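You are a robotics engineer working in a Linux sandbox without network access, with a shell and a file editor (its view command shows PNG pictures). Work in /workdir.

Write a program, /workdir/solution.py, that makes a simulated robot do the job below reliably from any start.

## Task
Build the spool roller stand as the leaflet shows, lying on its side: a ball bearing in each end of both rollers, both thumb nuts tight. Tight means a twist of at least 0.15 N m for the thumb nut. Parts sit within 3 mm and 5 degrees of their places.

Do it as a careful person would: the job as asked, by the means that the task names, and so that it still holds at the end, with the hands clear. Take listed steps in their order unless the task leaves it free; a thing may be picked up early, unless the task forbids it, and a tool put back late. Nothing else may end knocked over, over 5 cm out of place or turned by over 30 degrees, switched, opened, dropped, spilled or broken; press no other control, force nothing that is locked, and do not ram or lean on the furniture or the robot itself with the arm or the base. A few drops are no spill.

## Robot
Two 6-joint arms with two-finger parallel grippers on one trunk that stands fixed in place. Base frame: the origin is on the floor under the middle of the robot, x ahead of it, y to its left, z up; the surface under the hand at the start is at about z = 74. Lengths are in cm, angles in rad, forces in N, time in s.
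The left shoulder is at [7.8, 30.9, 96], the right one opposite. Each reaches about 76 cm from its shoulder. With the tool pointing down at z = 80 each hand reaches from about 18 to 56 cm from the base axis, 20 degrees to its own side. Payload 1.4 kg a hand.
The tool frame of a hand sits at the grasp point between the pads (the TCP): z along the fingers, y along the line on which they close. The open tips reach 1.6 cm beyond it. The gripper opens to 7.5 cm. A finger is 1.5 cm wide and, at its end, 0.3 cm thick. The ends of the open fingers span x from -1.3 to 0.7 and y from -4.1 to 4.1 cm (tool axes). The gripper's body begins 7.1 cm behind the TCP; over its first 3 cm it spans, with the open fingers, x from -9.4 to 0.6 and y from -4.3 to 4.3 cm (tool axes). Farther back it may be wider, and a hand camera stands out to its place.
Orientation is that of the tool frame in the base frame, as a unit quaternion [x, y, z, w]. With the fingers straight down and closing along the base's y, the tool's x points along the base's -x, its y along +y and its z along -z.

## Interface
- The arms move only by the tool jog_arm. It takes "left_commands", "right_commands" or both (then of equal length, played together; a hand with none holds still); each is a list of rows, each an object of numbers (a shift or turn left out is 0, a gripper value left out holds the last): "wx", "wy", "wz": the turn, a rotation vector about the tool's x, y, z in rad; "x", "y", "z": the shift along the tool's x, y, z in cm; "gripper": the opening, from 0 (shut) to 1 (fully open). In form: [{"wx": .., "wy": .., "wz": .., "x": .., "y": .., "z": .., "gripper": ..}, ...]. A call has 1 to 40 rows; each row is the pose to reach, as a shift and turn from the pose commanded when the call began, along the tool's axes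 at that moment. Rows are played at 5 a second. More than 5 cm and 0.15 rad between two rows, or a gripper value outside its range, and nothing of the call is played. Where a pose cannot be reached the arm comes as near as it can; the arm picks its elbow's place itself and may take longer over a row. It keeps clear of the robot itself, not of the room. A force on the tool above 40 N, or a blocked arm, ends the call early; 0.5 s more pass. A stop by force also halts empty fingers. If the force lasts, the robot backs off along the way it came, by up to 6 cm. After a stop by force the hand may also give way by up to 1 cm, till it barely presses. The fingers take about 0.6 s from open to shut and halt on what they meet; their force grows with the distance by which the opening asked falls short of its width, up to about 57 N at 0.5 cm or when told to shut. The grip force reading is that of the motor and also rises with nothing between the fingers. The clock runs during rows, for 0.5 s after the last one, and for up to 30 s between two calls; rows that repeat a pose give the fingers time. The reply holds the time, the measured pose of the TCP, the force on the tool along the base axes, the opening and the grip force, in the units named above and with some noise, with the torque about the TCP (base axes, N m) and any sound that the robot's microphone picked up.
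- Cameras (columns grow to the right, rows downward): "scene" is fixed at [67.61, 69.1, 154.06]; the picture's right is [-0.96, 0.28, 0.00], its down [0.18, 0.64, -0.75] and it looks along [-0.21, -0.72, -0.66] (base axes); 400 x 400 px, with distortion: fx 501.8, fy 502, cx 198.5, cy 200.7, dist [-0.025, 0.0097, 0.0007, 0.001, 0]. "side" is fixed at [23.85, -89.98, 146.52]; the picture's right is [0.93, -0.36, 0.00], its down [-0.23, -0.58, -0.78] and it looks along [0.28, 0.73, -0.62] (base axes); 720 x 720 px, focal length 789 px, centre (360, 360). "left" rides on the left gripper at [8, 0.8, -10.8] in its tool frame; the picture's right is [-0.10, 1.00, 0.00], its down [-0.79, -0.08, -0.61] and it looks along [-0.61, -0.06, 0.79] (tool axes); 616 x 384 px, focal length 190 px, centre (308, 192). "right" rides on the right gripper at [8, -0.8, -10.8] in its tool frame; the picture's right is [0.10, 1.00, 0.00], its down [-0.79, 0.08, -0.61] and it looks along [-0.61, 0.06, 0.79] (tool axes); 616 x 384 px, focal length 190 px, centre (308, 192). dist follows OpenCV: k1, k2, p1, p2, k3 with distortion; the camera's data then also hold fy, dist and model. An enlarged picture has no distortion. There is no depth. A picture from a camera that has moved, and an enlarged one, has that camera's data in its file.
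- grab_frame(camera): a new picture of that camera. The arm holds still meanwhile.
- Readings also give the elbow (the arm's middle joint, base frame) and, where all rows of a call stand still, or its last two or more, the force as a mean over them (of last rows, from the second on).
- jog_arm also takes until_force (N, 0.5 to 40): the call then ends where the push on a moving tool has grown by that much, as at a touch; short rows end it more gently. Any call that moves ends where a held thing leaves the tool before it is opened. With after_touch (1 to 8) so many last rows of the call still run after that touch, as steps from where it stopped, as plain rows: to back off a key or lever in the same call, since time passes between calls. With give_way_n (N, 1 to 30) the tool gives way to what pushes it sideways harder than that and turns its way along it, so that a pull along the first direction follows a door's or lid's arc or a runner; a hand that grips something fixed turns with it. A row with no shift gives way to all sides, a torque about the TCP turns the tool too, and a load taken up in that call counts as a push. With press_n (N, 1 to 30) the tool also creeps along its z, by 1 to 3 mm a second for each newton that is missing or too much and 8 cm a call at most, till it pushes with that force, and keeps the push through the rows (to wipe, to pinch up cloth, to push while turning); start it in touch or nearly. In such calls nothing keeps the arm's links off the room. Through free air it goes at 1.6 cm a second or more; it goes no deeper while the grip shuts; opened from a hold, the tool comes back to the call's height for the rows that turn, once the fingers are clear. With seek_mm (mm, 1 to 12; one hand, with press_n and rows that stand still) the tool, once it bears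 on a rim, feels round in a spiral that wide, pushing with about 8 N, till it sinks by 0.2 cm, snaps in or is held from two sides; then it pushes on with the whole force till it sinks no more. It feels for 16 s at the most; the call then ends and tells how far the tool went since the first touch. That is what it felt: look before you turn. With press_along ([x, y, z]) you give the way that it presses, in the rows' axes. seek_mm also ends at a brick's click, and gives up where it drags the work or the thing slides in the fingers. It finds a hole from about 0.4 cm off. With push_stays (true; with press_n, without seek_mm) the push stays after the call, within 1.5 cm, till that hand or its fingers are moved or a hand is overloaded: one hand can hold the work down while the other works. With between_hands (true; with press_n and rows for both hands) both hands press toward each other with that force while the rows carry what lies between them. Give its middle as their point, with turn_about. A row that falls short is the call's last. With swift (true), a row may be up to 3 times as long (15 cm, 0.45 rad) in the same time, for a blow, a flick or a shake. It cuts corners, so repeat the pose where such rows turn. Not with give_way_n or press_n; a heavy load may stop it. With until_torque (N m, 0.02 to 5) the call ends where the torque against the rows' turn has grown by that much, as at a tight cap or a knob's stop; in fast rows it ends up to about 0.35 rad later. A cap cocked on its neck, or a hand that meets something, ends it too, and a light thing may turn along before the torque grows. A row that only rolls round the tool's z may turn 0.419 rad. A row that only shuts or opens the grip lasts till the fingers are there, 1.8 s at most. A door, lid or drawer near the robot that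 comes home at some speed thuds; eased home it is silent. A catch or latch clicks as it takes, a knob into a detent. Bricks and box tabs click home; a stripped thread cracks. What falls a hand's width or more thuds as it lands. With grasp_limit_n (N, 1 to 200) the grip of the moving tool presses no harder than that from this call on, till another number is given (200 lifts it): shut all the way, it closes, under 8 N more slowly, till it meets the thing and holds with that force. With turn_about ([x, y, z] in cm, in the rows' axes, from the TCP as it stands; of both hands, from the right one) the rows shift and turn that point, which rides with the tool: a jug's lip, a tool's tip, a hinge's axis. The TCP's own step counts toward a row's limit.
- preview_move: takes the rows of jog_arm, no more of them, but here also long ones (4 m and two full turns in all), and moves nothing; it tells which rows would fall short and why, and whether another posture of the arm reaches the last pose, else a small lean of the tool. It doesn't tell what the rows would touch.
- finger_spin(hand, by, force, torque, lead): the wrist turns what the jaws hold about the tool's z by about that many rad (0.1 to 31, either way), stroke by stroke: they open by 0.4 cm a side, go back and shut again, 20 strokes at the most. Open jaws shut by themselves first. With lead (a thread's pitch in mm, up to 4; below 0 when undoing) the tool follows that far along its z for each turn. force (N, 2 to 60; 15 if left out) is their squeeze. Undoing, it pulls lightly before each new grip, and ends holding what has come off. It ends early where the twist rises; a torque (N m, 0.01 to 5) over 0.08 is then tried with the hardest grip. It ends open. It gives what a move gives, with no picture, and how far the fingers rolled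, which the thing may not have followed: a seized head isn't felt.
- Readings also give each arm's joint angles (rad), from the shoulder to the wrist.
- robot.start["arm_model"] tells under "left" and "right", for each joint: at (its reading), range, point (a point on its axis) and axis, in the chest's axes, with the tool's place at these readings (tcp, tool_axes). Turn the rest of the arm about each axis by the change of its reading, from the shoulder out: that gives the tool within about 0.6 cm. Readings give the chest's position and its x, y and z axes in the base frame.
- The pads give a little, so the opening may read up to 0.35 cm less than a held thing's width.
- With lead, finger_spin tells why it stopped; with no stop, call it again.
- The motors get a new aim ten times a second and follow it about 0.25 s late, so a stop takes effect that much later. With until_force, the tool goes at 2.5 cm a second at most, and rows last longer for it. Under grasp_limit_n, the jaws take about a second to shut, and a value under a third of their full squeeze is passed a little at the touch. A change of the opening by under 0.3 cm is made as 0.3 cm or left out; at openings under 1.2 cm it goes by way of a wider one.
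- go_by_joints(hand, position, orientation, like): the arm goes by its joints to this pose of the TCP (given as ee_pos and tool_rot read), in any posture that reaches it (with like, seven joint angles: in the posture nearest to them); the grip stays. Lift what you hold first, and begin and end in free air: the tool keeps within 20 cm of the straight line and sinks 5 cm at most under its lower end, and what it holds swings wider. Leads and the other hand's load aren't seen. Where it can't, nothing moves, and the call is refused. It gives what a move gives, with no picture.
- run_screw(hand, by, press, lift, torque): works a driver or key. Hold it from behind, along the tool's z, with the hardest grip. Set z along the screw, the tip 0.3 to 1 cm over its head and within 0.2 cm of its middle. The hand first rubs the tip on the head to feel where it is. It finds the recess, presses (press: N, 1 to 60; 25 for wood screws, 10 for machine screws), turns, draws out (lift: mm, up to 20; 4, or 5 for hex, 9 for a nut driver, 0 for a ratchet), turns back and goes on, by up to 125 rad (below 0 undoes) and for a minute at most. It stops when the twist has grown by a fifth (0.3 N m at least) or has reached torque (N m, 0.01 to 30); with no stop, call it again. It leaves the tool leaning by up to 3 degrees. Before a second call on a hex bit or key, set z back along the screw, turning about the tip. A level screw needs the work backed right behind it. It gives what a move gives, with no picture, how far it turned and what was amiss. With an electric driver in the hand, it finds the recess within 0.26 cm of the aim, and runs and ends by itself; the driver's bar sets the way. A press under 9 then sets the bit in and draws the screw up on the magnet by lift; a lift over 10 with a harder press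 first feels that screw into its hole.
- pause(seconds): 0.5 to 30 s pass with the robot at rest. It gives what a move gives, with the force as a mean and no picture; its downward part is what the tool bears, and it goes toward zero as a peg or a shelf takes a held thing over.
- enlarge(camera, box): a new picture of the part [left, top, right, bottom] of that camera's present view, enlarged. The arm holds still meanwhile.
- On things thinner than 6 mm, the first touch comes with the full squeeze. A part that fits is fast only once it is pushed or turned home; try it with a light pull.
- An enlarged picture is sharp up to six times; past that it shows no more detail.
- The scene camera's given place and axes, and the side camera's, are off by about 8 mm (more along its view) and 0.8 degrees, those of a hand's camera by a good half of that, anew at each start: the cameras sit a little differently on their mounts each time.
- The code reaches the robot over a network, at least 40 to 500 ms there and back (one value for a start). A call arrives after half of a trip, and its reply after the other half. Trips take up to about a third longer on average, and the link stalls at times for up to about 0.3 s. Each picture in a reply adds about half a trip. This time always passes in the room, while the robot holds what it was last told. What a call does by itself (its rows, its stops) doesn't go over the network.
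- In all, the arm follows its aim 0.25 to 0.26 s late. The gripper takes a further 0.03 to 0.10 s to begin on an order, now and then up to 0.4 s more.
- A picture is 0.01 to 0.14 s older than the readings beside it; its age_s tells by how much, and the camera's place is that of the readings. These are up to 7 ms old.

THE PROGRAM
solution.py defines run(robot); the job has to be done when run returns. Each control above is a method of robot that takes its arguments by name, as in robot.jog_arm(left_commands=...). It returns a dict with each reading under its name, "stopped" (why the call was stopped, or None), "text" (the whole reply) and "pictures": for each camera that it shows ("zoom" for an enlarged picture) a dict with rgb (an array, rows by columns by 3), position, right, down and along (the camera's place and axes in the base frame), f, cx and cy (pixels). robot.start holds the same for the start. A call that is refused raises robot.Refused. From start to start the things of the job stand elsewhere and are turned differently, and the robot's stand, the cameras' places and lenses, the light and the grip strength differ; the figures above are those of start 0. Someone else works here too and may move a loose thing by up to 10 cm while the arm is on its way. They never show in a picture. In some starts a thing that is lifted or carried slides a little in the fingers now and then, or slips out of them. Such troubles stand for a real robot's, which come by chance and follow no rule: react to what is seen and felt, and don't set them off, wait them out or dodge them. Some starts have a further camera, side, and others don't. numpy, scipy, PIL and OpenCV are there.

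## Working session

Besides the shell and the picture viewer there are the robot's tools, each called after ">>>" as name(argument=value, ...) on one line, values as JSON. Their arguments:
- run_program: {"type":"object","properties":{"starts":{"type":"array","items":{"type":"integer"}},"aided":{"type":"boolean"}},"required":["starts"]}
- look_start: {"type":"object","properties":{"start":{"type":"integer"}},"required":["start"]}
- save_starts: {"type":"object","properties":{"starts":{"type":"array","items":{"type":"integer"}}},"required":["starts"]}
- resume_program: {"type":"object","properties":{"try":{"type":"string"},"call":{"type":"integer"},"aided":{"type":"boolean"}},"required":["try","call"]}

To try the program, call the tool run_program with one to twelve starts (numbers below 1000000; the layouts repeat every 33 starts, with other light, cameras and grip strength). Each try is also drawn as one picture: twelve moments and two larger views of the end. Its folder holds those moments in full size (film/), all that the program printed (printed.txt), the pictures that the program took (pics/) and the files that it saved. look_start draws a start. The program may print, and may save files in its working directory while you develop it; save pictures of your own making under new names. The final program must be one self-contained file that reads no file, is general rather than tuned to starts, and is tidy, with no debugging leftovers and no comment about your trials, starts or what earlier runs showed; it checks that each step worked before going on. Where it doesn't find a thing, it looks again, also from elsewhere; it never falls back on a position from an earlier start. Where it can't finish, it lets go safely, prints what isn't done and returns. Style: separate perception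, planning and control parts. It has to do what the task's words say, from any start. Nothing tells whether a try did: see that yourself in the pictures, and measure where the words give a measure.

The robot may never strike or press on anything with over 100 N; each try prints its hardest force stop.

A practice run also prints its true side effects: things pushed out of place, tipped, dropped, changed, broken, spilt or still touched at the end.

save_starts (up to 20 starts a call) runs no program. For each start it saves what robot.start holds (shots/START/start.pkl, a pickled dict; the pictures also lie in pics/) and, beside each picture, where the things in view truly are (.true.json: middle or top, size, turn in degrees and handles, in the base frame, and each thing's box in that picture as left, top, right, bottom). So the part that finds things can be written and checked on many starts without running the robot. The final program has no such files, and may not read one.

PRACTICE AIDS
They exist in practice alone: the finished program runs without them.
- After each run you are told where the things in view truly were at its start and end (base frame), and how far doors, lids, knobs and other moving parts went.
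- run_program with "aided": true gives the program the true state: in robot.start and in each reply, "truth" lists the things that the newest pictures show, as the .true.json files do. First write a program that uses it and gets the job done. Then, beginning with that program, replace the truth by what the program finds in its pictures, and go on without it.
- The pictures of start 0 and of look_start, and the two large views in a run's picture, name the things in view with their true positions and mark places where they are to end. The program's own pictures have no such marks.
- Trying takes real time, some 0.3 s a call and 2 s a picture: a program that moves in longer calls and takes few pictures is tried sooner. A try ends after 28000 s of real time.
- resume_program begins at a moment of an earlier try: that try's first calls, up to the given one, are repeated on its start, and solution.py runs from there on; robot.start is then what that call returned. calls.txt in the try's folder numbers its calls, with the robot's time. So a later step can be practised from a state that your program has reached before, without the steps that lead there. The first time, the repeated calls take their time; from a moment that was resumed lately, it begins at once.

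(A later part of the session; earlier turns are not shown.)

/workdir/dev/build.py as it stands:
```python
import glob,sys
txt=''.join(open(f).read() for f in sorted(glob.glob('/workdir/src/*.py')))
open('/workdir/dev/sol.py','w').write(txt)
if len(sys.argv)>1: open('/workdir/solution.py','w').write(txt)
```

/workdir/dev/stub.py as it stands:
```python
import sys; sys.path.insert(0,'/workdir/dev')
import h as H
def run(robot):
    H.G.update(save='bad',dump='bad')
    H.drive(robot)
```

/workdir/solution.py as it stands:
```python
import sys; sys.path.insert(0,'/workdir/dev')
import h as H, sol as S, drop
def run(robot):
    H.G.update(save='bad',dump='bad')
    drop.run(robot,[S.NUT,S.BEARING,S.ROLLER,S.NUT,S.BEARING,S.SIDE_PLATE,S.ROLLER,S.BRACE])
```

```bash
cd /workdir && python3 dev/build.py && cat dev/t_plan.py && cat dev/h.py
```

```text
"""offline: plans the whole job on true layouts"""
import h as H, sol as S, numpy as np, pickle, lay, sys, time
N={'axle plate':S.AXLE_PLATE,'side plate':S.SIDE_PLATE,'cross brace':S.BRACE,'flanged roller':S.ROLLER,'ball bearing':S.BEARING,'thumb nut':S.NUT}
def world(st):
    b=S.Belief(pickle.load(open(f'/workdir/shots/{st}/start.pkl','rb'))); M=S.BenchMap(); P=S.Planner(b,M)
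    T=lay.truth(st); x0=min(t['centre'][0] for t in T)-5
    M.inland=M.cells[...,0]-min(x0,24); M.bare=(M.inland>0)&(M.cells[...,0]<76)
    for t in T:
        w=S.pose((*t['centre'][:2],t['foot_top_z'][0]),S.rot_z(t['yaw']*S.DEG))
        if t['name'] in N: b.add(N[t['name']],w,.1,.1)
        M.bare&=~np.all(np.abs(S.apply(S.inv(w),M.cells)[...,:2])<np.array(t['size'][:2])/2+.3,axis=-1)
    b.stand.shape=S.Stand()
    return b,M,P
def gone(b,M,t):
    b.remove(t)
    if t.place[2]<74.3: M.bare|=M.beneath(t.shape,t.pose,1.0)
if __name__=='__main__':
  for st in map(int,sys.argv[1:]) if sys.argv[1:] else range(33):
    t0=time.time(); b,M,P=world(st); stand=b.stand; out=[]
    for spot in P.work_spots():
        c,h,hold=P.transfer(stand,spot,(0,2),S.stand_holds(stand.shape))
        if h: M.bare|=M.beneath(stand.shape,stand.pose,1.0); stand.pose=spot; out.append(f'ax {c:.1f}'); break
    out.append(f'({stand.place[0]:.0f},{stand.place[1]:.0f},{S.heading(stand.pose)/S.DEG%180:.0f}) {P.spot_costs(stand.pose[None])[0]:.1f} |')
    for seat in S.SEATS:
        o=[(P.transfer(t,seat.goal(stand),seat.rises),t) for t in b.all(seat.shape)]
        if o:
            p,t=min(o,key=lambda x:x[0][0]); gone(b,M,t)
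            if p[0]>2: out.append(f'{seat.shape.name[:4]} {p[0]:.1f}')
        stand.shape=stand.shape.plus(seat.shape,seat.pose)
    for end in S.ENDS:
        c,hold,sw=P.teamwork(stand.pose,end)
        if not sw: out.append('NO TEAM'); continue
        seat=S.seated(S.NUT,end,9.3,.75); goal=seat.goal(stand); partner=stand.pose@hold.tool
        holds=[S.replace(x,cost=P.sweep(sw.hand,goal[:3,3],[S.tilt_of(x.tool)],partner)[0]) for x in S.HOLDS[S.NUT] if S.tilt_of(x.tool)>-.01]
        plan=lambda t:P.transfer(t,goal,seat.rises,holds,[sw.hand])
        o=[(plan(t),t) for t in b.all(S.NUT)]; r=''
        if o:
            p,t=min(o,key=lambda x:x[0][0]); r=f'nut {p[0]:.1f}'+(f'@{S.tilt_of(t.pose@p[2].tool)/S.DEG:.0f}' if p[1] else '')
            if not p[1]:
                ok=[(t,s) for t in b.all(S.NUT) for s in P.free_spots(S.NUT,(t.place+stand.place)/2) if P.transfer(t,s,(0,2))[1] and plan(S.Thing(S.NUT,s))[1]]
                r='relay'+(str(ok[0][1][:2,3]) if ok else ' FAILS')
                if ok: t=ok[0][0]
            gone(b,M,t)
        out.append(f'| {sw.hand[0]} {c:.1f} h{S.tilt_of(stand.pose@hold.tool)/S.DEG:.0f} t{sw.tilt/S.DEG:.0f} s{sw.span/S.DEG:.0f} {r}')
        stand.shape=stand.shape.plus(S.NUT,seat.pose)
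    print(st,*out,f'{time.time()-t0:.0f}s',flush=True)
"""dev harness: overlays, logging, checkpoints, repl"""
import sys,os,time,pickle,traceback,glob,io,contextlib
import numpy as np, cv2
import sol as S
np.set_printoptions(precision=2,suppress=True,linewidth=200)
class Rob:
    def __init__(s,r): s.r=r; s.start=r.start; s.n=0; s.t=0; s.truth={}; s.last=None; s.note(r.start)
    def note(s,rep):
        s.t=rep.get('t',s.t); s.last=rep
        if rep.get('truth'):
            s.tr=rep['truth']
            for t in s.tr:
                old=s.truth.setdefault(t['name'],[]); c=np.array(t['centre'])
                if t['foot_top_z'][0]<75.7 and not any(S.norm(c-o)<1.2 for o in old):
                    old.append(c)
                    if s.n: print(f"   NEW [{s.n}] {t['name']} {t['centre']} y{t['yaw']:.0f} t{t['tilt']}")
    def __getattr__(s,k):
        f=getattr(s.r,k)
        if k=='Refused' or not callable(f): return f
        def g(**kw):
            s.n+=1; rep=f(**kw); s.note(rep)
            odd=[l for l in rep['text'].split('\n') if l.strip() and not l.startswith(('stops so far','stopped in','left_','right_','chest','t:','left joints allow','right joints allow','truth'))]
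            if k not in('enlarge','grab_frame') and (odd or G.get('text')): print(f'   [{s.n}] {k}:',' | '.join(odd) if not G.get('text') else rep['text'].replace('\n',' | '))
            if rep.get('stopped'): print(f'   [{s.n}] {k} STOPPED:',rep['stopped'])
            return rep
        return g
G=dict(rob=None,k=0,save=True)
def base(pic):
    return np.clip(pic.rgb*165,0,255).astype(np.uint8)[...,::-1].copy()
def draw(im,pic,shape,where,blockers=(),col=None):
    m=S.measure_edges(shape,where,pic,0.05,blockers)
    if m is None: return im
    px=S.outline_in(pic,shape,where,blockers).pixels
    for o,f,p in zip(m[0],m[1],px):
        c=col or ((0,255,0) if f and abs(o)<max(1,.4*m[-1][0]) else (255,0,255))
        cv2.circle(im,tuple(int(v) for v in np.round(p)),1,c,-1)
    return im
def pack(P): return dict(rgb=np.clip(P.rgb*150+.5,0,255).astype(np.uint8),pose=P.pose,f=P.f,centre=P.centre,blockers=P.blockers)
def unpack(d):
    p=d['pose']; P=S.Picture(dict(rgb=d['rgb'],position=p[:3,3],right=p[:3,0],down=p[:3,1],along=p[:3,2],f=d['f'],cx=d['centre'][0]+.5,cy=d['centre'][1]+.5),np.ones(3)/150)
    P.blockers=d['blockers']; return P
def loadfit(path):
    shape,pics,guess,doubt,blockers,F=Un(open(path,'rb')).load()
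    return shape,[unpack(d) for d in pics],guess,doubt,blockers,F
_find=S.find_shape
def find(shape,pics,guess,doubt,blockers=(),*a,**k):
    F=_find(shape,pics,guess,doubt,blockers,*a,**k)
    rob=G['rob']; G['k']+=1
    d=S.difference(guess,F.pose)
    if G.get('verbose',True): print(f"   fit {G['k']:3d} [{rob.n}] {shape.name[:10]:10s} {F.matched.sum():3d}/{len(F.matched):3d} at {F.pose[:3,3]} d {d[:3]} {d[3:]/S.DEG} sd {np.sqrt(np.diag(doubt))[:3]}")
    if G.get('dump') and (G['dump']=='all' or not F.good(shape.evidence)):
        os.makedirs('f',exist_ok=True)
        with open(f"f/{G['k']:03d}.pkl",'wb') as f: Pk(f).dump((shape,[pack(P) for P in pics],guess,doubt,blockers,F))
    if G['save'] is True or (G['save']=='bad' and not F.good(0.7)):
        os.makedirs('f',exist_ok=True)
        for j,P in enumerate(pics):
            if P.f<200 and not G.get('wide'): continue
            cv2.imwrite(f"f/{G['k']:03d}{'_%d'%j if j else ''}_{shape.name.split()[0]}.jpg",draw(base(P),P,shape,F.pose,blockers))
    return F
S.find_shape=find
def wrap_robot(robot):
    G['rob']=Rob(robot); return G['rob']
class Pk(pickle.Pickler):
    def persistent_id(s,o):
        if isinstance(o,Rob): return 'rob'
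        for k in ('PLATE','SIDE_PLATE','AXLE_PLATE','BEARING','ROLLER','BRACE','NUT'):
            if o is getattr(S,k): return k
class Un(pickle.Unpickler):
    def find_class(s,m,n):
        if n=='Refused': return G['rob'].Refused if G['rob'] else ZeroDivisionError
        return super().find_class(m,n)
    def persistent_load(s,k): return G['rob'] if k=='rob' else getattr(S,k)
def save(obj,name):
    with open(f'ck_{name}.pkl','wb') as f: Pk(f).dump((obj,G['rob'].n,G['k']))
    print(f"== checkpoint {name} call {G['rob'].n} t={G['rob'].t} cpu={time.process_time():.0f}")
def load(path):
    obj,n,k=Un(open(path,'rb')).load()
    if G['rob'] is not None: G['rob'].n=n
    G['k']=k
    return obj
def report(b,truth=None,votes={}):
    for t in b.things:
        e=''
        if truth:
            c=[u for u in truth if t.shape.name in u['name']]
            if c:
                u=min(c,key=lambda u:np.hypot(*(np.array(u['centre'][:2])-t.place[:2]))); e=f"err {t.place[:2]-u['centre'][:2]} {S.wrap(S.heading(t.pose)/S.DEG-u['yaw'],180) if t.shape.symmetry else 0:.1f}"
        print(t.shape.name.ljust(12),t.place,'%.0f'%(S.heading(t.pose)/S.DEG),votes.get(t),e)
    for h in S.HANDS: print(h,(b.errors[h][:3]*1000).round(0).tolist(),b.errors[h][3:,:3].round(2).tolist(),(b.errors[h][3:,3:]*1000).round(0).tolist())
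def repl(env,limit=900):
    t0=time.time()
    while time.time()-t0<limit:
        fs=sorted(glob.glob('/workdir/cmd/*.py'))
        if not fs: os.system('sleep 0.3'); continue
        code=open(fs[0]).read(); os.remove(fs[0]); out=io.StringIO()
        if code.strip()=='quit': return
        with contextlib.redirect_stdout(out):
            try: exec(code,env)
            except BaseException: print(traceback.format_exc())
        open(fs[0][:-3]+'.tmp','w').write(out.getvalue()); os.rename(fs[0][:-3]+'.tmp',fs[0][:-3]+'.out'); t0=time.time()
def tr(names,tag=''):
    out=[]
    for t in G['rob'].tr:
        if any(n in t['name'] for n in names): out.append(f"{t['name'].split()[-1] if 'plate' not in t['name'] else t['name']} {t['centre']} y{t['yaw']:.0f} t{t['tilt']} z{t['foot_top_z']}")
    print('   TRUTH',tag,' | '.join(out))
def shot(name,cam='side',pts=None,r=9):
    """enlarged outside view"""
    rob=G['rob']; pics=rob.start['pictures'] if cam in rob.start.get('pictures',{}) else None
    os.makedirs('f',exist_ok=True); G['k']+=1
    d=G.setdefault('cam_'+cam,None) or rob.grab_frame(camera=cam)['pictures'][cam]; G['cam_'+cam]=d
    P=S.Picture(d,np.ones(3)); c=P.project(np.array(pts,float)); h=max(r*P.f/S.norm(P.pose[:3,3]-pts),P.size[0]/12)
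    c=np.clip(c,h,P.size-h)
    im=rob.enlarge(camera=cam,box=[float(v) for v in np.r_[c-h,c+h]])['pictures']['zoom']['rgb']
    cv2.imwrite(f"f/{G['k']:03d}_{name}.jpg",im[...,::-1])
@contextlib.contextmanager
def logged():
    with open('log.txt','w',buffering=1) as f, contextlib.redirect_stdout(f):
        try: yield
        except Exception: print(traceback.format_exc())
    print(open('log.txt').read()[-100:])
MM=np.array([10,10,10,57.3,57.3,57.3])
def patch(cls,name,after=None,before=None):
    f=getattr(cls,name)
    def g(self,*a,**k):
        if before: before(self,*a,**k)
        r=f(self,*a,**k)
        if after: after(self,r,*a,**k)
        return r
    setattr(cls,name,g)
def rd(cell,h): r=cell.arms[h].reply; return f"F{r[h+'_force']} w{r[h+'_width']}"
def instrument():
    F,C,N=S.Fitter,S.Cell,S.Spinner; n=lambda:f"[{G['rob'].n}]"
    patch(F,'pick',before=lambda s,h,t,hold:print(f"  pick {n()} {t.shape.name} {h} at {t.place} tilt {S.tilt_of(t.pose@hold.tool)/S.DEG:.0f} course {S.course_of(t.pose@hold.tool)/S.DEG:.0f} cost {hold.cost:.1f}"))
    patch(C,'reach_for',after=lambda s,r,h,t,hold,rise:print('   pick miss',S.difference(t.pose@hold.tool,s.tool(h))*MM,rd(s,h)))
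    patch(F,'pick',after=lambda s,r,h,t,hold:print('   in hand',S.difference(S.inv(hold.tool),s.belief.loads[h].pose)*MM,rd(s.cell,h)))
    patch(F,'measure',after=lambda s,r,h,seat,*a:print('   offset',n(),s.offset(h,seat)*MM))
    patch(S.Plunge,'to',after=lambda s,r,b,step:print(f'   lowered {b:.2f} at {s.cell.tool(s.hand)[2,3]-s.zero[2,3]:.2f}',(s.cell.tool(s.hand)[:2,3]-s.zero[:2,3])*10,rd(s.cell,s.hand)))
    patch(F,'aimed_anew',after=lambda s,r,h,seat:print('   REAIM',(r.pose-seat.pose)[:3,3]*10))
    def arr(s,r,path,*a,**k):
        lag=s.lead+path[-1]-s.joints
        if not r or np.abs(s.lag-s.USUAL_LAG).max()>.022: print('   LAG',n(),s.hand,r,k,(lag*1000).round(),(s.lag*1000).round())
    patch(S.Arm,'arrive',after=arr)
    patch(F,'set_down',before=lambda s,h,goal,*a:print('  set down',[(g[:2,3],round(S.heading(g)/S.DEG)) for g in goal[:1]]))
    patch(S.Eye,'part_on_stand',after=lambda s,r,shape,*a:print('   on stand',shape.name,None if r is None else r*MM))
    def stroke(s,r,h,end,start,centre,angle,*a):
        t=[t for t in getattr(G['rob'],'tr',[]) if 'nut' in t['name'] and t['centre'][2]>80]; t=min(t,key=lambda t:S.norm(t['centre']-s.axle(end,9)),default=None)
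        print(f"   stroke {n()} {h} {angle/S.DEG:.0f} tilt {S.tilt_of(start)/S.DEG:.0f} twist {r if r is None else round(r,2)} ({s.cell.arms[h].twist:.2f}) w{s.cell.arms[h].width:.2f} counted {s.heights[end]:.2f}",t and (t['foot_top_z'],t['yaw']),s.belief.stand.place[:2],'%.0f'%(S.heading(s.belief.stand.pose)/S.DEG))
    patch(N,'stroke',after=stroke)
    def rec(s,regrasp):
        print('  RECOVER',n(),regrasp)
        try: cv2.imwrite(f"f/{G['k']:03d}_trouble.jpg",G['rob'].grab_frame(camera='scene')['pictures']['scene']['rgb'][...,::-1])
        except Exception as e: print(e)
    patch(S.Job,'recover',before=rec)
    def tinit(s,*a): Exception.__init__(s,*a); print('  TROUBLE',n(),type(s).__name__,*a,'<',' '.join(f.name for f in traceback.extract_stack()[-2:-9:-1] if f.name!='g'))
    S.Trouble.__init__=tinit
    patch(S.Scout,'search',before=lambda s,shape:(print('  search',n(),shape.name,s.belief.last_seen[shape]),near_truth(shape.name.split()[-1])))
    patch(S.Scout,'settle',after=lambda s,r,t:s.surveyed and print('  found',t.shape.name,t.place))
    patch(C,'forget',before=lambda s,t:print('  forget',n(),t.shape.name,t.place))
    patch(S.Scout,'find_stand',after=lambda s,r:print('  stand at',n(),s.belief.stand.place,'%.0f'%(S.heading(s.belief.stand.pose)/S.DEG)))
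def near_truth(name):
    rob=G['rob']
    print('   truth:',[(t['centre'],t['tilt']) for t in getattr(rob,'tr',[]) if name in t['name']])
def drive(robot,ck=None,last=99):
    with logged():
        os.makedirs('f',exist_ok=True); rob=wrap_robot(robot); instrument()
        job,first=load(ck) if ck else (S.Job(rob),0)
        for k,(name,step) in enumerate(job.steps()):
            if not first<=k<=last: continue
            save((job,k),f'{k:02d}'); print('STEP',k,name)
            job.attempt(step)
            if k==0: report(job.belief,robot.start.get('truth'),job.scout.votes)
        job.clear_hands()
        save((job,last+1),'end'); print('DONE')
```

```bash
cd /workdir/dev && (OMP_NUM_THREADS=1 python3 t_plan.py $(seq 0 16) > /tmp/p1.txt 2>&1 & OMP_NUM_THREADS=1 python3 t_plan.py $(seq 17 32) > /tmp/p2.txt 2>&1 & wait); cat /tmp/p1.txt /tmp/p2.txt
```

```text
0 ax 2.5 (34,2,90) 0.4 | | r 0.8 h60 t30 s160 nut 0.4@20 | l 0.7 h60 t30 s160 relay[ 44. -20.] 15s
1 ax 0.1 (35,-3,90) 0.6 | | r 0.7 h60 t30 s160 nut 0.5@20 | l 0.8 h60 t30 s160 nut 1.6@40 12s
2 ax 0.1 (35,-8,82) 0.6 | | r 0.8 h60 t30 s160 nut 0.4@20 | l 0.8 h60 t30 s160 nut 0.9@40 12s
3 ax 0.3 (34,-2,105) 0.6 | | r 0.9 h60 t30 s160 nut 1.6@40 | l 1.0 h60 t30 s160 nut 0.8@30 12s
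4 ax 0.0 (33,-8,105) 1.5 | | r 0.9 h60 t30 s160 nut 0.5@20 | l 1.1 h50 t30 s160 nut 3.2@30 11s
5 ax 0.2 (33,11,75) 2.1 | | r 1.2 h50 t30 s160 nut 0.7@30 | l 0.8 h60 t20 s160 relay[ 40. -14.] 14s
6 ax 0.3 (39,0,90) 0.1 | | r 0.8 h60 t30 s160 nut 0.6@20 | l 0.8 h60 t30 s160 nut 0.9@40 12s
7 ax 0.0 (35,-1,75) 0.4 | | r 0.9 h60 t30 s160 nut 0.4@20 | l 0.9 h50 t30 s160 relay[ 29. -17.] 13s
8 ax 0.1 (42,0,90) 0.3 | | r 0.8 h60 t30 s160 nut 0.4@20 | l 0.8 h60 t30 s160 nut 2.4@-0 12s
9 ax 0.1 (34,-2,82) 0.5 | | r 0.8 h60 t30 s160 nut 0.4@20 | l 0.8 h60 t30 s160 nut 0.9@40 13s
10 ax 0.0 (38,0,90) 0.0 | | r 0.8 h60 t30 s160 nut 0.4@20 | l 0.8 h60 t30 s160 nut 0.4@20 11s
11 ax 0.1 (33,-6,105) 1.1 | | r 0.9 h60 t30 s160 nut 1.9@-0 | l 1.0 h50 t30 s160 relay[ 28. -20.] 12s
12 ax 0.0 (38,0,90) 0.0 | | r 0.8 h60 t30 s160 nut 0.4@20 | l 0.8 h60 t30 s160 nut 0.4@20 11s
13 ax 0.0 (36,-7,82) 0.4 | | r 0.9 h50 t30 s160 nut 0.9@30 | l 0.8 h60 t30 s160 nut 1.0@40 11s
14 ax 0.0 (42,7,105) 1.3 | side 2.4 | r 1.7 h50 t30 s140 nut 1.2@30 | l 1.0 h50 t30 s160 nut 1.2@40 12s
15 ax 0.0 (37,-2,90) 0.1 | | r 0.7 h60 t30 s160 nut 0.4@20 | l 0.8 h60 t30 s160 nut 0.5@20 12s
16 ax 0.0 (44,-1,82) 0.6 | | r 0.9 h60 t30 s160 nut 0.4@20 | l 0.8 h60 t30 s160 nut 0.5@30 11s
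17 ax 0.0 (38,1,90) 0.0 | | r 0.8 h60 t30 s160 nut 0.4@20 | l 0.8 h60 t30 s160 nut 0.5@20 13s
18 ax 0.2 (34,-4,82) 1.4 | | r 0.8 h60 t30 s160 nut 0.6@30 | l 0.8 h60 t30 s160 nut 2.9@30 13s
19 ax 0.5 (35,-2,98) 0.2 | | r 0.7 h60 t30 s160 nut 0.4@20 | l 0.9 h60 t30 s160 nut 2.1@40 12s
20 ax 0.1 (36,-5,82) 0.2 | | r 0.8 h60 t30 s160 nut 0.4@20 | l 0.8 h60 t30 s160 relay[ 48. -11.] 14s
21 ax 0.2 (33,-1,82) 1.0 | side 13.5 | r 0.8 h60 t30 s160 nut 0.4@20 | l 0.9 h50 t30 s160 nut 0.9@30 12s
22 ax 1.8 (36,6,98) 0.3 | side 3.6 | r 0.8 h60 t30 s160 nut 0.4@20 | l 0.8 h60 t30 s160 nut 0.6@20 13s
23 ax 0.0 (38,0,90) 0.0 | bear 2.2 bear 2.4 | r 0.8 h60 t30 s160 nut 0.4@20 | l 0.8 h60 t30 s160 relay[ 34. -16.] 15s
24 ax 0.0 (37,1,82) 0.1 | | r 0.9 h60 t30 s160 nut 0.4@20 | l 0.7 h60 t30 s160 nut 0.4@20 11s
25 ax 0.2 (44,1,98) 0.5 | | r 0.8 h60 t30 s160 nut 0.5@20 | l 0.9 h60 t30 s160 nut 0.5@30 11s
26 ax 0.0 (36,-6,82) 0.4 | | r 0.9 h60 t30 s160 nut 0.4@20 | l 0.8 h60 t30 s160 nut 0.4@20 11s
27 ax 0.0 (34,11,98) 1.2 | | r 1.0 h60 t30 s160 nut 0.7@30 | l 0.9 h50 t30 s160 nut 2.3@40 11s
28 ax 0.1 (37,-3,82) 0.1 | side 7.5 | r 0.8 h60 t30 s160 nut 0.9@40 | l 0.7 h60 t30 s160 nut 0.4@20 11s
29 ax 0.0 (38,0,90) 0.0 | | r 0.8 h60 t30 s160 nut 0.4@20 | l 0.8 h60 t30 s160 nut 0.4@20 11s
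30 ax 0.1 (38,-4,75) 0.4 | | r 0.9 h60 t30 s160 nut 0.4@20 | l 0.9 h60 t30 s160 nut 0.4@20 12s
31 ax 0.3 (38,0,90) 0.0 | side 9.3 | r 0.8 h60 t30 s160 nut 0.4@20 | l 0.8 h60 t30 s160 nut 1.0@40 11s
32 ax 0.3 (45,-2,75) 1.2 | | r 1.0 h60 t30 s160 nut 0.4@20 | l 1.0 h60 t30 s150 nut 1.0@30 11s
```

```bash
cd /workdir && cp dev/stub.py solution.py
```

```text
(no output)
```

>>> run_program(starts=[208,210,211,213,214,215,223,224,227,228,230,206], aided=true)

```text
start 208: the program ran to its end; ended at 1159 s after 500 calls; force stops 0; side effects: none; picture: runs/037_start208/film.png
truly, at the start (base frame, cm): axle plate middle [35.2, -3.3, 79.0], turned -61.0 degrees; ball bearing middle [34.7, 32.8, 75.9], turned -97.0 degrees; flanged roller middle [53.5, 11.5, 77.7], turned 169.0 degrees; ball bearing middle [33.4, 22.5, 75.9], turned -97.0 degrees; ball bearing middle [34.1, 27.6, 75.9], turned -97.0 degrees; flanged roller middle [44.8, 36.3, 77.7], turned 14.0 degrees; ball bearing middle [32.8, 17.3, 75.9], turned -97.0 degrees; cross brace middle [54.8, -34.5, 79.0], turned -63.0 degrees; side plate middle [52.1, -19.5, 75.6], turned -88.0 degrees; thumb nut middle [38.3, -20.5, 74.7], turned -29.0 degrees; thumb nut middle [27.4, -18.8, 74.7], turned 50.0 degrees; peg board middle [33.7, 25.1, 75.1], turned -97.0 degrees; brace holder middle [54.8, -34.5, 74.6], turned -63.0 degrees; plate rest middle [52.1, -19.5, 74.6], turned -88.0 degrees
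truly, at the end (base frame, cm): axle plate middle [38.8, 0.1, 79.0], turned -89.0 degrees; ball bearing middle [38.7, 5.3, 82.5], turned -139.0 degrees; flanged roller middle [38.8, 5.3, 78.7], turned 121.0 degrees; ball bearing middle [38.7, 5.3, 75.3], turned -177.0 degrees; ball bearing middle [38.9, -5.1, 82.1], turned -160.0 degrees; flanged roller middle [38.9, -5.1, 78.7], turned -40.0 degrees; ball bearing middle [38.9, -5.1, 75.3], turned -59.0 degrees; cross brace middle [38.8, 0.1, 78.6], turned -89.0 degrees; side plate middle [52.1, -19.5, 75.6], turned -88.0 degrees; thumb nut middle [38.3, -20.5, 74.7], turned -29.0 degrees; thumb nut middle [27.4, -18.8, 74.7], turned 50.0 degrees; plate rest middle [52.1, -19.5, 74.6], turned -88.0 degrees; peg board middle [34.0, 25.2, 75.1], turned -97.0 degrees; brace holder middle [55.0, -34.5, 74.6], turned -63.0 degrees
aise Trouble(f"a {shape.name} is nowhere to be seen")
sol.Trouble: a bearing is nowhere to be seen

start 210: the program ran to its end; ended at 1281 s after 480 calls; force stops 0; side effects: none; picture: runs/037_start210/film.png
truly, at the start (base frame, cm): axle plate middle [36.3, 6.6, 79.0], turned -135.0 degrees; ball bearing middle [34.1, 41.0, 75.9], turned -108.0 degrees; flanged roller middle [48.5, 16.8, 77.7], turned 176.0 degrees; ball bearing middle [31.0, 31.1, 75.9], turned -108.0 degrees; ball bearing middle [32.5, 36.0, 75.9], turned -108.0 degrees; flanged roller middle [50.1, 31.0, 77.7], turned 5.0 degrees; ball bearing middle [29.4, 26.1, 75.9], turned -108.0 degrees; cross brace middle [32.2, -20.7, 79.0], turned -91.0 degrees; side plate middle [56.7, -19.4, 75.6], turned -97.0 degrees; thumb nut middle [28.2, -7.0, 74.7], turned 168.0 degrees; thumb nut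 middle [39.5, -37.6, 74.7], turned 125.0 degrees; brace holder middle [32.2, -20.7, 74.6], turned -91.0 degrees; peg board middle [31.8, 33.6, 75.1], turned -108.0 degrees; plate rest middle [56.7, -19.4, 74.6], turned -97.0 degrees
truly, at the end (base frame, cm): axle plate middle [39.2, 0.3, 79.0], turned -90.0 degrees; ball bearing middle [39.2, -4.9, 75.3], turned -166.0 degrees; flanged roller middle [39.3, 5.5, 78.7], turned 124.0 degrees; ball bearing middle [39.3, -4.9, 82.1], turned -165.0 degrees; ball bearing middle [39.2, 5.5, 75.3], turned -169.0 degrees; flanged roller middle [39.3, -4.9, 78.7], turned -46.0 degrees; ball bearing middle [39.2, 5.5, 82.1], turned -120.0 degrees; cross brace middle [39.2, 0.2, 78.6], turned -90.0 degrees; side plate middle [39.2, 0.3, 82.9], turned -90.0 degrees; thumb nut middle [39.2, 5.5, 84.0], turned -92.0 degrees; thumb nut middle [39.2, -4.9, 84.0], turned -87.0 degrees; peg board middle [31.9, 33.6, 75.1], turned -108.0 degrees; brace holder middle [32.4, -20.6, 74.6], turned -91.0 degrees
counted 9.30 ([83.3, 84.7], -93.0) [38.86  0.06] 89
== checkpoint end call 480 t=1281.2 cpu=71
DONE

start 211: the program ran to its end; ended at 1309 s after 495 calls; force stops 0; side effects: none; picture: runs/037_start211/film.png
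truly, at the start (base frame, cm): axle plate middle [38.7, -13.1, 79.0], turned 33.0 degrees; ball bearing middle [37.0, 23.6, 75.9], turned -89.0 degrees; flanged roller middle [50.4, 8.8, 77.7], turned 56.0 degrees; ball bearing middle [37.2, 13.2, 75.9], turned -89.0 degrees; ball bearing middle [37.1, 18.4, 75.9], turned -89.0 degrees; flanged roller middle [58.6, 19.8, 77.7], turned -3.0 degrees; ball bearing middle [37.2, 8.0, 75.9], turned -89.0 degrees; cross brace middle [57.4, -46.7, 79.0], turned -60.0 degrees; side plate middle [53.3, -24.5, 75.6], turned -94.0 degrees; thumb nut middle [54.6, -4.5, 74.7], turned -73.0 degrees; thumb nut middle [35.0, -23.4, 74.7], turned -102.0 degrees; plate rest middle [53.3, -24.5, 74.6], turned -94.0 degrees; peg board middle [37.1, 15.8, 75.1], turned -89.0 degrees
truly, at the end (base frame, cm): axle plate middle [37.7, -6.5, 79.0], turned 90.0 degrees; ball bearing middle [37.7, -11.6, 82.1], turned -123.0 degrees; flanged roller middle [37.7, -11.6, 78.7], turned 15.0 degrees; ball bearing middle [37.7, -1.2, 75.3], turned -104.0 degrees; ball bearing middle [37.7, -1.3, 82.1], turned -121.0 degrees; flanged roller middle [37.7, -1.2, 78.7], turned -43.0 degrees; ball bearing middle [37.7, -11.7, 75.3], turned -110.0 degrees; cross brace middle [37.7, -6.4, 78.6], turned -90.0 degrees; side plate middle [37.7, -6.4, 82.9], turned -90.0 degrees; thumb nut middle [37.7, -1.3, 84.0], turned 3.0 degrees; thumb nut middle [37.7, -11.7, 84.0], turned 17.0 degrees; peg board middle [37.5, 15.6, 75.1], turned -90.0 degrees; brace holder middle [57.8, -46.9, 74.6], turned -59.0 degrees; plate rest middle [53.3, -24.5, 74.6], turned -94.0 degrees
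2 counted 9.30 ([83.3, 84.7], 2.0) [37.28 -6.17] 90
== checkpoint end call 495 t=1308.5 cpu=67
DONE

start 213: the program ran to its end; ended at 750 s after 340 calls; force stops 0; side effects: none; picture: runs/037_start213/film.png
truly, at the start (base frame, cm): axle plate middle [50.4, 6.6, 79.0], turned -68.0 degrees; ball bearing middle [32.2, 31.0, 75.9], turned -105.0 degrees; flanged roller middle [39.8, 13.0, 77.7], turned -91.0 degrees; ball bearing middle [29.5, 21.0, 75.9], turned -105.0 degrees; ball bearing middle [30.8, 26.0, 75.9], turned -105.0 degrees; flanged roller middle [33.7, 42.1, 77.7], turned -14.0 degrees; ball bearing middle [28.2, 15.9, 75.9], turned -105.0 degrees; cross brace middle [46.5, -35.4, 79.0], turned -58.0 degrees; side plate middle [46.2, -19.1, 75.6], turned -111.0 degrees; thumb nut middle [27.0, 6.2, 74.7], turned 169.0 degrees; thumb nut middle [34.9, -25.6, 74.7], turned 23.0 degrees; peg board middle [30.2, 23.5, 75.1], turned -105.0 degrees; plate rest middle [46.2, -19.1, 74.6], turned -111.0 degrees; brace holder middle [46.5, -35.4, 74.6], turned -58.0 degrees
truly, at the end (base frame, cm): axle plate middle [37.4, -0.9, 79.0], turned -90.0 degrees; ball bearing middle [37.3, 4.3, 75.3], turned -149.0 degrees; flanged roller middle [37.4, -6.2, 78.7], turned -108.0 degrees; ball bearing middle [29.6, 21.1, 75.9], turned -105.0 degrees; ball bearing middle [31.0, 26.1, 75.9], turned -105.0 degrees; flanged roller middle [61.5, 12.9, 75.9], turned -178.0 degrees; ball bearing middle [37.4, -6.2, 75.3], turned -120.0 degrees; cross brace middle [37.4, -0.9, 78.6], turned -90.0 degrees; side plate middle [46.2, -19.1, 75.6], turned -111.0 degrees; thumb nut middle [27.0, 6.2, 74.7], turned 169.0 degrees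; thumb nut middle [34.9, -25.6, 74.7], turned 23.0 degrees; plate rest middle [46.2, -19.1, 74.6], turned -111.0 degrees; peg board middle [30.3, 23.6, 75.1], turned -105.0 degrees; leaflet middle [70.5, -8.5, 87.3], turned -97.0 degrees; brace holder middle [46.5, -35.4, 74.6], turned -58.0 degrees
y
    raise Trouble(f"no hand can take the {shape.name}")
sol.Trouble: no hand can take the roller

start 214: the program ran to its end; ended at 1465 s after 524 calls; force stops 0; side effects: none; picture: runs/037_start214/film.png
truly, at the start (base frame, cm): axle plate middle [44.4, -0.8, 79.0], turned -132.0 degrees; ball bearing middle [31.7, 33.8, 75.9], turned -87.0 degrees; flanged roller middle [36.8, 11.3, 77.7], turned 147.0 degrees; ball bearing middle [32.2, 23.4, 75.9], turned -87.0 degrees; ball bearing middle [31.9, 28.6, 75.9], turned -87.0 degrees; flanged roller middle [49.5, 38.9, 77.7], turned -7.0 degrees; ball bearing middle [32.4, 18.2, 75.9], turned -87.0 degrees; cross brace middle [38.9, -33.5, 79.0], turned -85.0 degrees; side plate middle [52.8, -19.1, 75.6], turned -119.0 degrees; thumb nut middle [40.9, -18.8, 74.7], turned -174.0 degrees; thumb nut middle [34.0, -3.5, 74.7], turned 30.0 degrees; peg board middle [32.0, 26.0, 75.1], turned -87.0 degrees; brace holder middle [38.9, -33.5, 74.6], turned -85.0 degrees; plate rest middle [52.8, -19.1, 74.6], turned -119.0 degrees
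truly, at the end (base frame, cm): axle plate middle [44.9, -2.3, 79.0], turned -108.0 degrees; ball bearing middle [46.5, 2.7, 82.1], turned -168.0 degrees; flanged roller middle [43.4, -7.2, 78.7], turned 141.0 degrees; ball bearing middle [46.5, 2.7, 75.3], turned -93.0 degrees; ball bearing middle [43.4, -7.2, 82.1], turned -91.0 degrees; flanged roller middle [46.6, 2.7, 78.7], turned -77.0 degrees; ball bearing middle [43.4, -7.2, 75.3], turned -99.0 degrees; cross brace middle [44.9, -2.3, 78.6], turned -108.0 degrees; side plate middle [44.9, -2.3, 82.9], turned -108.0 degrees; thumb nut middle [43.4, -7.2, 84.0], turned -86.0 degrees; thumb nut middle [46.5, 2.7, 84.0], turned 104.0 degrees; brace holder middle [38.9, -33.5, 74.6], turned -85.0 degrees; peg board middle [32.5, 26.3, 75.1], turned -87.0 degrees
counted 9.30 ([83.3, 84.7], 103.0) [44.86 -1.82] 74
== checkpoint end call 524 t=1464.6 cpu=80
DONE

start 215: the program ran to its end; ended at 1200 s after 450 calls; force stops 0; side effects: none; picture: runs/037_start215/film.png
truly, at the start (base frame, cm): axle plate middle [46.8, 5.9, 79.0], turned 129.0 degrees; ball bearing middle [34.2, 33.3, 75.9], turned -96.0 degrees; flanged roller middle [42.7, 26.7, 77.7], turned -4.0 degrees; ball bearing middle [33.2, 23.0, 75.9], turned -96.0 degrees; ball bearing middle [33.7, 28.1, 75.9], turned -96.0 degrees; flanged roller middle [35.9, 43.4, 77.7], turned 59.0 degrees; ball bearing middle [32.7, 17.8, 75.9], turned -96.0 degrees; cross brace middle [38.1, -25.0, 79.0], turned -118.0 degrees; side plate middle [50.6, -13.6, 75.6], turned -84.0 degrees; thumb nut middle [38.9, -14.0, 74.7], turned 2.0 degrees; thumb nut middle [32.9, -12.7, 74.7], turned -172.0 degrees; peg board middle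 [33.4, 25.5, 75.1], turned -96.0 degrees; brace holder middle [38.1, -25.0, 74.6], turned -118.0 degrees; plate rest middle [50.6, -13.6, 74.6], turned -84.0 degrees
truly, at the end (base frame, cm): axle plate middle [41.3, 0.2, 79.0], turned 87.0 degrees; ball bearing middle [41.0, -5.0, 82.1], turned -154.0 degrees; flanged roller middle [41.6, 5.4, 78.7], turned -59.0 degrees; ball bearing middle [41.6, 5.4, 75.3], turned -124.0 degrees; ball bearing middle [41.6, 5.4, 82.1], turned -149.0 degrees; flanged roller middle [41.1, -5.0, 78.7], turned -21.0 degrees; ball bearing middle [41.0, -5.0, 75.3], turned -123.0 degrees; cross brace middle [41.3, 0.2, 78.6], turned -93.0 degrees; side plate middle [41.3, 0.2, 82.9], turned -94.0 degrees; thumb nut middle [41.6, 5.4, 84.0], turned 36.0 degrees; thumb nut middle [41.0, -5.0, 84.0], turned -98.0 degrees; peg board middle [33.7, 25.5, 75.1], turned -96.0 degrees; brace holder middle [38.2, -25.1, 74.6], turned -118.0 degrees
31. -12.   8.  13.] [ -3.  11. -20.   4.   8.  -2.]
== checkpoint end call 450 t=1200.3 cpu=64
DONE

start 223: the program ran to its end; ended at 1166 s after 475 calls; force stops 0; side effects: none; picture: runs/037_start223/film.png
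truly, at the start (base frame, cm): axle plate middle [45.6, 6.5, 79.0], turned -168.0 degrees; ball bearing middle [46.5, 41.6, 75.9], turned -89.0 degrees; flanged roller middle [38.4, 23.1, 77.7], turned 95.0 degrees; ball bearing middle [46.7, 31.2, 75.9], turned -89.0 degrees; ball bearing middle [46.6, 36.4, 75.9], turned -89.0 degrees; flanged roller middle [36.9, 50.4, 77.7], turned 94.0 degrees; ball bearing middle [46.8, 26.0, 75.9], turned -89.0 degrees; cross brace middle [53.1, -32.5, 79.0], turned -113.0 degrees; side plate middle [55.9, -17.8, 75.6], turned -67.0 degrees; thumb nut middle [35.8, -4.9, 74.7], turned -176.0 degrees; thumb nut middle [36.9, -11.7, 74.7], turned 99.0 degrees; peg board middle [46.7, 33.8, 75.1], turned -89.0 degrees; plate rest middle [55.9, -17.8, 74.6], turned -67.0 degrees
truly, at the end (base frame, cm): axle plate middle [45.3, 0.3, 79.0], turned 95.0 degrees; ball bearing middle [45.8, -4.8, 75.3], turned -144.0 degrees; flanged roller middle [45.8, -4.8, 78.7], turned 74.0 degrees; ball bearing middle [45.0, 5.5, 75.3], turned -113.0 degrees; ball bearing middle [45.8, -4.8, 82.1], turned -132.0 degrees; flanged roller middle [45.0, 5.5, 78.7], turned 11.0 degrees; ball bearing middle [45.0, 5.5, 82.1], turned -115.0 degrees; cross brace middle [45.4, 0.3, 78.6], turned -86.0 degrees; side plate middle [45.4, 0.3, 82.9], turned 95.0 degrees; thumb nut middle [45.8, -4.8, 84.0], turned -93.0 degrees; thumb nut middle [44.9, 5.5, 84.0], turned -160.0 degrees; peg board middle [46.7, 33.8, 75.1], turned -89.0 degrees; brace holder middle [53.4, -32.6, 74.6], turned -113.0 degrees
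ounted 9.30 ([83.3, 84.7], -94.0) [45.46  0.71] -85
== checkpoint end call 475 t=1165.7 cpu=67
DONE

start 224: the program ran to its end; ended at 1285 s after 486 calls; force stops 0; side effects: none; picture: runs/037_start224/film.png
truly, at the start (base frame, cm): axle plate middle [42.9, -14.8, 79.0], turned 97.0 degrees; ball bearing middle [34.5, 24.7, 75.9], turned -94.0 degrees; flanged roller middle [55.7, 2.5, 77.7], turned 71.0 degrees; ball bearing middle [33.7, 14.3, 75.9], turned -94.0 degrees; ball bearing middle [34.1, 19.5, 75.9], turned -94.0 degrees; flanged roller middle [55.8, 16.3, 77.7], turned -129.0 degrees; ball bearing middle [33.3, 9.2, 75.9], turned -94.0 degrees; cross brace middle [47.7, -47.3, 79.0], turned -122.0 degrees; side plate middle [56.4, -24.0, 75.6], turned -58.0 degrees; thumb nut middle [41.7, 7.4, 74.7], turned -65.0 degrees; thumb nut middle [34.5, -23.6, 74.7], turned 94.0 degrees; plate rest middle [56.4, -24.0, 74.6], turned -58.0 degrees; peg board middle [33.9, 16.9, 75.1], turned -94.0 degrees; brace holder middle [47.7, -47.3, 74.6], turned -122.0 degrees
truly, at the end (base frame, cm): axle plate middle [38.6, -6.4, 79.0], turned 81.0 degrees; ball bearing middle [39.4, -1.3, 75.3], turned -137.0 degrees; flanged roller middle [39.4, -1.3, 78.7], turned 49.0 degrees; ball bearing middle [37.8, -11.5, 75.3], turned -162.0 degrees; ball bearing middle [39.4, -1.3, 82.1], turned -130.0 degrees; flanged roller middle [37.8, -11.5, 78.7], turned -172.0 degrees; ball bearing middle [37.8, -11.5, 82.1], turned -128.0 degrees; cross brace middle [38.6, -6.4, 78.6], turned -99.0 degrees; side plate middle [38.6, -6.4, 82.9], turned 80.0 degrees; thumb nut middle [39.4, -1.3, 84.0], turned -35.0 degrees; thumb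 nut middle [37.7, -11.5, 84.0], turned -165.0 degrees; brace holder middle [48.1, -47.4, 74.6], turned -122.0 degrees; peg board middle [34.1, 17.0, 75.1], turned -95.0 degrees; plate rest middle [56.4, -24.0, 74.6], turned -58.0 degrees
counted 9.30 ([83.3, 84.7], -36.0) [37.99 -6.25] 80
== checkpoint end call 486 t=1284.5 cpu=71
DONE

start 227: the program ran to its end; ended at 1293 s after 528 calls; force stops 0; side effects: none; picture: runs/037_start227/film.png
truly, at the start (base frame, cm): axle plate middle [39.9, 5.6, 79.0], turned -66.0 degrees; ball bearing middle [38.6, 39.9, 75.9], turned -96.0 degrees; flanged roller middle [49.8, 15.4, 77.7], turned -59.0 degrees; ball bearing middle [37.5, 29.6, 75.9], turned -96.0 degrees; ball bearing middle [38.1, 34.8, 75.9], turned -96.0 degrees; flanged roller middle [31.1, 47.2, 77.7], turned -115.0 degrees; ball bearing middle [37.0, 24.4, 75.9], turned -96.0 degrees; cross brace middle [50.1, -34.0, 79.0], turned -111.0 degrees; side plate middle [57.4, -15.9, 75.6], turned -120.0 degrees; thumb nut middle [28.5, 14.0, 74.7], turned 52.0 degrees; thumb nut middle [32.4, -15.0, 74.7], turned -83.0 degrees; peg board middle [37.8, 32.2, 75.1], turned -96.0 degrees; brace holder middle [50.1, -34.0, 74.6], turned -111.0 degrees; leaflet middle [72.4, 17.8, 87.3], turned -71.0 degrees
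truly, at the end (base frame, cm): axle plate middle [39.4, -0.1, 79.0], turned -93.0 degrees; ball bearing middle [39.2, -5.3, 75.3], turned -123.0 degrees; flanged roller middle [39.2, -5.2, 78.7], turned -93.0 degrees; ball bearing middle [39.6, 5.1, 75.3], turned 164.0 degrees; ball bearing middle [39.2, -5.3, 82.1], turned 177.0 degrees; flanged roller middle [39.6, 5.1, 78.7], turned 151.0 degrees; ball bearing middle [39.6, 5.1, 82.1], turned -118.0 degrees; cross brace middle [39.4, -0.1, 78.6], turned -92.0 degrees; side plate middle [39.4, -0.1, 82.9], turned -92.0 degrees; thumb nut middle [39.2, -5.3, 84.0], turned 109.0 degrees; thumb nut middle [39.6, 5.1, 84.0], turned 6.0 degrees; peg board middle [38.0, 32.3, 75.1], turned -96.0 degrees; brace holder middle [50.2, -33.9, 74.6], turned -110.0 degrees
1 counted 9.30 ([83.3, 84.7], 5.0) [38.93  0.  ] 88
== checkpoint end call 528 t=1292.7 cpu=72
DONE

start 228: the program ran to its end; ended at 1280 s after 476 calls; force stops 0; side effects: none; picture: runs/037_start228/film.png
truly, at the start (base frame, cm): axle plate middle [44.5, -4.5, 79.0], turned -5.0 degrees; ball bearing middle [28.2, 20.1, 75.9], turned -83.0 degrees; flanged roller middle [47.2, 8.7, 77.7], turned -28.0 degrees; ball bearing middle [29.4, 9.7, 75.9], turned -83.0 degrees; ball bearing middle [28.8, 14.9, 75.9], turned -83.0 degrees; flanged roller middle [46.2, 37.8, 77.7], turned 64.0 degrees; ball bearing middle [30.0, 4.6, 75.9], turned -83.0 degrees; cross brace middle [35.9, -27.2, 79.0], turned -52.0 degrees; side plate middle [46.7, -19.4, 75.6], turned -74.0 degrees; thumb nut middle [33.0, -39.9, 74.7], turned -121.0 degrees; thumb nut middle [26.2, -11.1, 74.7], turned 54.0 degrees; peg board middle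 [29.1, 12.3, 75.1], turned -83.0 degrees; brace holder middle [35.9, -27.2, 74.6], turned -52.0 degrees; plate rest middle [46.7, -19.4, 74.6], turned -74.0 degrees; leaflet middle [69.6, 6.2, 87.3], turned -72.0 degrees
truly, at the end (base frame, cm): axle plate middle [39.7, 0.0, 79.0], turned -89.0 degrees; ball bearing middle [39.6, 5.2, 82.1], turned -89.0 degrees; flanged roller middle [39.8, -5.2, 78.7], turned -47.0 degrees; ball bearing middle [39.8, -5.2, 75.3], turned -57.0 degrees; ball bearing middle [39.8, -5.2, 82.1], turned -138.0 degrees; flanged roller middle [39.6, 5.2, 78.7], turned -1.0 degrees; ball bearing middle [39.6, 5.2, 75.3], turned -61.0 degrees; cross brace middle [39.7, 0.0, 78.6], turned -89.0 degrees; side plate middle [39.7, 0.1, 82.9], turned 91.0 degrees; thumb nut middle [39.8, -5.2, 84.0], turned 25.0 degrees; thumb nut middle [39.6, 5.2, 84.0], turned 156.0 degrees; brace holder middle [36.0, -27.2, 74.6], turned -52.0 degrees; plate rest middle [46.7, -19.4, 74.6], turned -74.0 degrees; peg board middle [29.4, 12.6, 75.1], turned -83.0 degrees
counted 9.30 ([83.3, 84.7], 155.0) [38.34 -0.43] 91
== checkpoint end call 476 t=1279.8 cpu=69
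DONE

start 230: the program ran to its end; ended at 1383 s after 493 calls; force stops 0; side effects: none; picture: runs/037_start230/film.png
truly, at the start (base frame, cm): axle plate middle [50.7, 15.9, 79.0], turned -158.0 degrees; ball bearing middle [38.3, 26.8, 75.9], turned -90.0 degrees; flanged roller middle [36.1, 3.6, 77.7], turned -43.0 degrees; ball bearing middle [38.3, 16.4, 75.9], turned -90.0 degrees; ball bearing middle [38.3, 21.6, 75.9], turned -90.0 degrees; flanged roller middle [28.5, 26.7, 77.7], turned 64.0 degrees; ball bearing middle [38.2, 11.2, 75.9], turned -90.0 degrees; cross brace middle [39.5, -36.6, 79.0], turned -79.0 degrees; side plate middle [51.8, -18.3, 75.6], turned -96.0 degrees; thumb nut middle [44.0, -23.6, 74.7], turned -62.0 degrees; thumb nut middle [41.5, -16.3, 74.7], turned -85.0 degrees; peg board middle [38.3, 19.0, 75.1], turned -90.0 degrees; brace holder middle [39.5, -36.6, 74.6], turned -79.0 degrees; plate rest middle [51.8, -18.3, 74.6], turned -96.0 degrees
truly, at the end (base frame, cm): axle plate middle [46.8, -1.6, 79.0], turned -99.0 degrees; ball bearing middle [47.6, 3.5, 82.1], turned -85.0 degrees; flanged roller middle [46.0, -6.7, 78.7], turned -33.0 degrees; ball bearing middle [47.6, 3.6, 75.3], turned -128.0 degrees; ball bearing middle [46.0, -6.7, 82.1], turned -93.0 degrees; flanged roller middle [47.6, 3.5, 78.7], turned 65.0 degrees; ball bearing middle [46.0, -6.7, 75.3], turned -128.0 degrees; cross brace middle [46.8, -1.6, 78.6], turned -99.0 degrees; side plate middle [46.8, -1.6, 82.9], turned -99.0 degrees; thumb nut middle [46.0, -6.7, 84.0], turned 50.0 degrees; thumb nut middle [47.6, 3.5, 84.0], turned -56.0 degrees; brace holder middle [39.7, -36.7, 74.6], turned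 -79.0 degrees; peg board middle [38.6, 19.2, 75.1], turned -89.0 degrees; plate rest middle [51.8, -18.3, 74.6], turned -96.0 degrees
counted 9.30 ([83.3, 84.7], -57.0) [46.62 -1.74] 81
== checkpoint end call 493 t=1382.7 cpu=73
DONE

start 206: the program ran to its end; ended at 1257 s after 478 calls; force stops 0; side effects: none; picture: runs/037_start206/film.png
truly, at the start (base frame, cm): axle plate middle [37.8, -2.8, 79.0], turned -40.0 degrees; ball bearing middle [32.0, 24.2, 75.9], turned -88.0 degrees; flanged roller middle [24.8, 5.0, 77.7], turned -54.0 degrees; ball bearing middle [32.5, 13.8, 75.9], turned -88.0 degrees; ball bearing middle [32.3, 19.0, 75.9], turned -88.0 degrees; flanged roller middle [45.2, 27.4, 77.7], turned 157.0 degrees; ball bearing middle [32.7, 8.6, 75.9], turned -88.0 degrees; cross brace middle [44.1, -41.7, 79.0], turned -71.0 degrees; side plate middle [37.2, -18.9, 75.6], turned -98.0 degrees; thumb nut middle [27.1, -2.1, 74.7], turned -179.0 degrees; thumb nut middle [23.0, -8.3, 74.7], turned 18.0 degrees; peg board middle [32.4, 16.4, 75.1], turned -88.0 degrees; plate rest middle [37.2, -18.9, 74.6], turned -98.0 degrees; brace holder middle [44.1, -41.7, 74.6], turned -71.0 degrees; leaflet middle [72.1, 4.5, 87.3], turned -85.0 degrees
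truly, at the end (base frame, cm): axle plate middle [43.7, 0.3, 79.0], turned -93.0 degrees; ball bearing middle [43.9, 5.5, 82.1], turned -105.0 degrees; flanged roller middle [43.4, -4.9, 78.7], turned -51.0 degrees; ball bearing middle [43.9, 5.5, 75.3], turned -66.0 degrees; ball bearing middle [43.4, -4.9, 75.3], turned -81.0 degrees; flanged roller middle [43.9, 5.6, 78.7], turned 101.0 degrees; ball bearing middle [43.4, -4.9, 82.1], turned -93.0 degrees; cross brace middle [43.7, 0.3, 78.6], turned -93.0 degrees; side plate middle [43.7, 0.3, 82.9], turned -93.0 degrees; thumb nut middle [43.4, -4.9, 84.0], turned -130.0 degrees; thumb nut middle [43.9, 5.5, 84.0], turned 139.0 degrees; brace holder middle [44.3, -41.7, 74.6], turned -71.0 degrees; plate rest middle [37.2, -18.9, 74.6], turned -98.0 degrees; peg board middle [32.7, 16.4, 75.1], turned -87.0 degrees
counted 9.30 ([83.3, 84.7], 138.0) [43.39  0.15] 88
== checkpoint end call 478 t=1256.5 cpu=66
DONE
```

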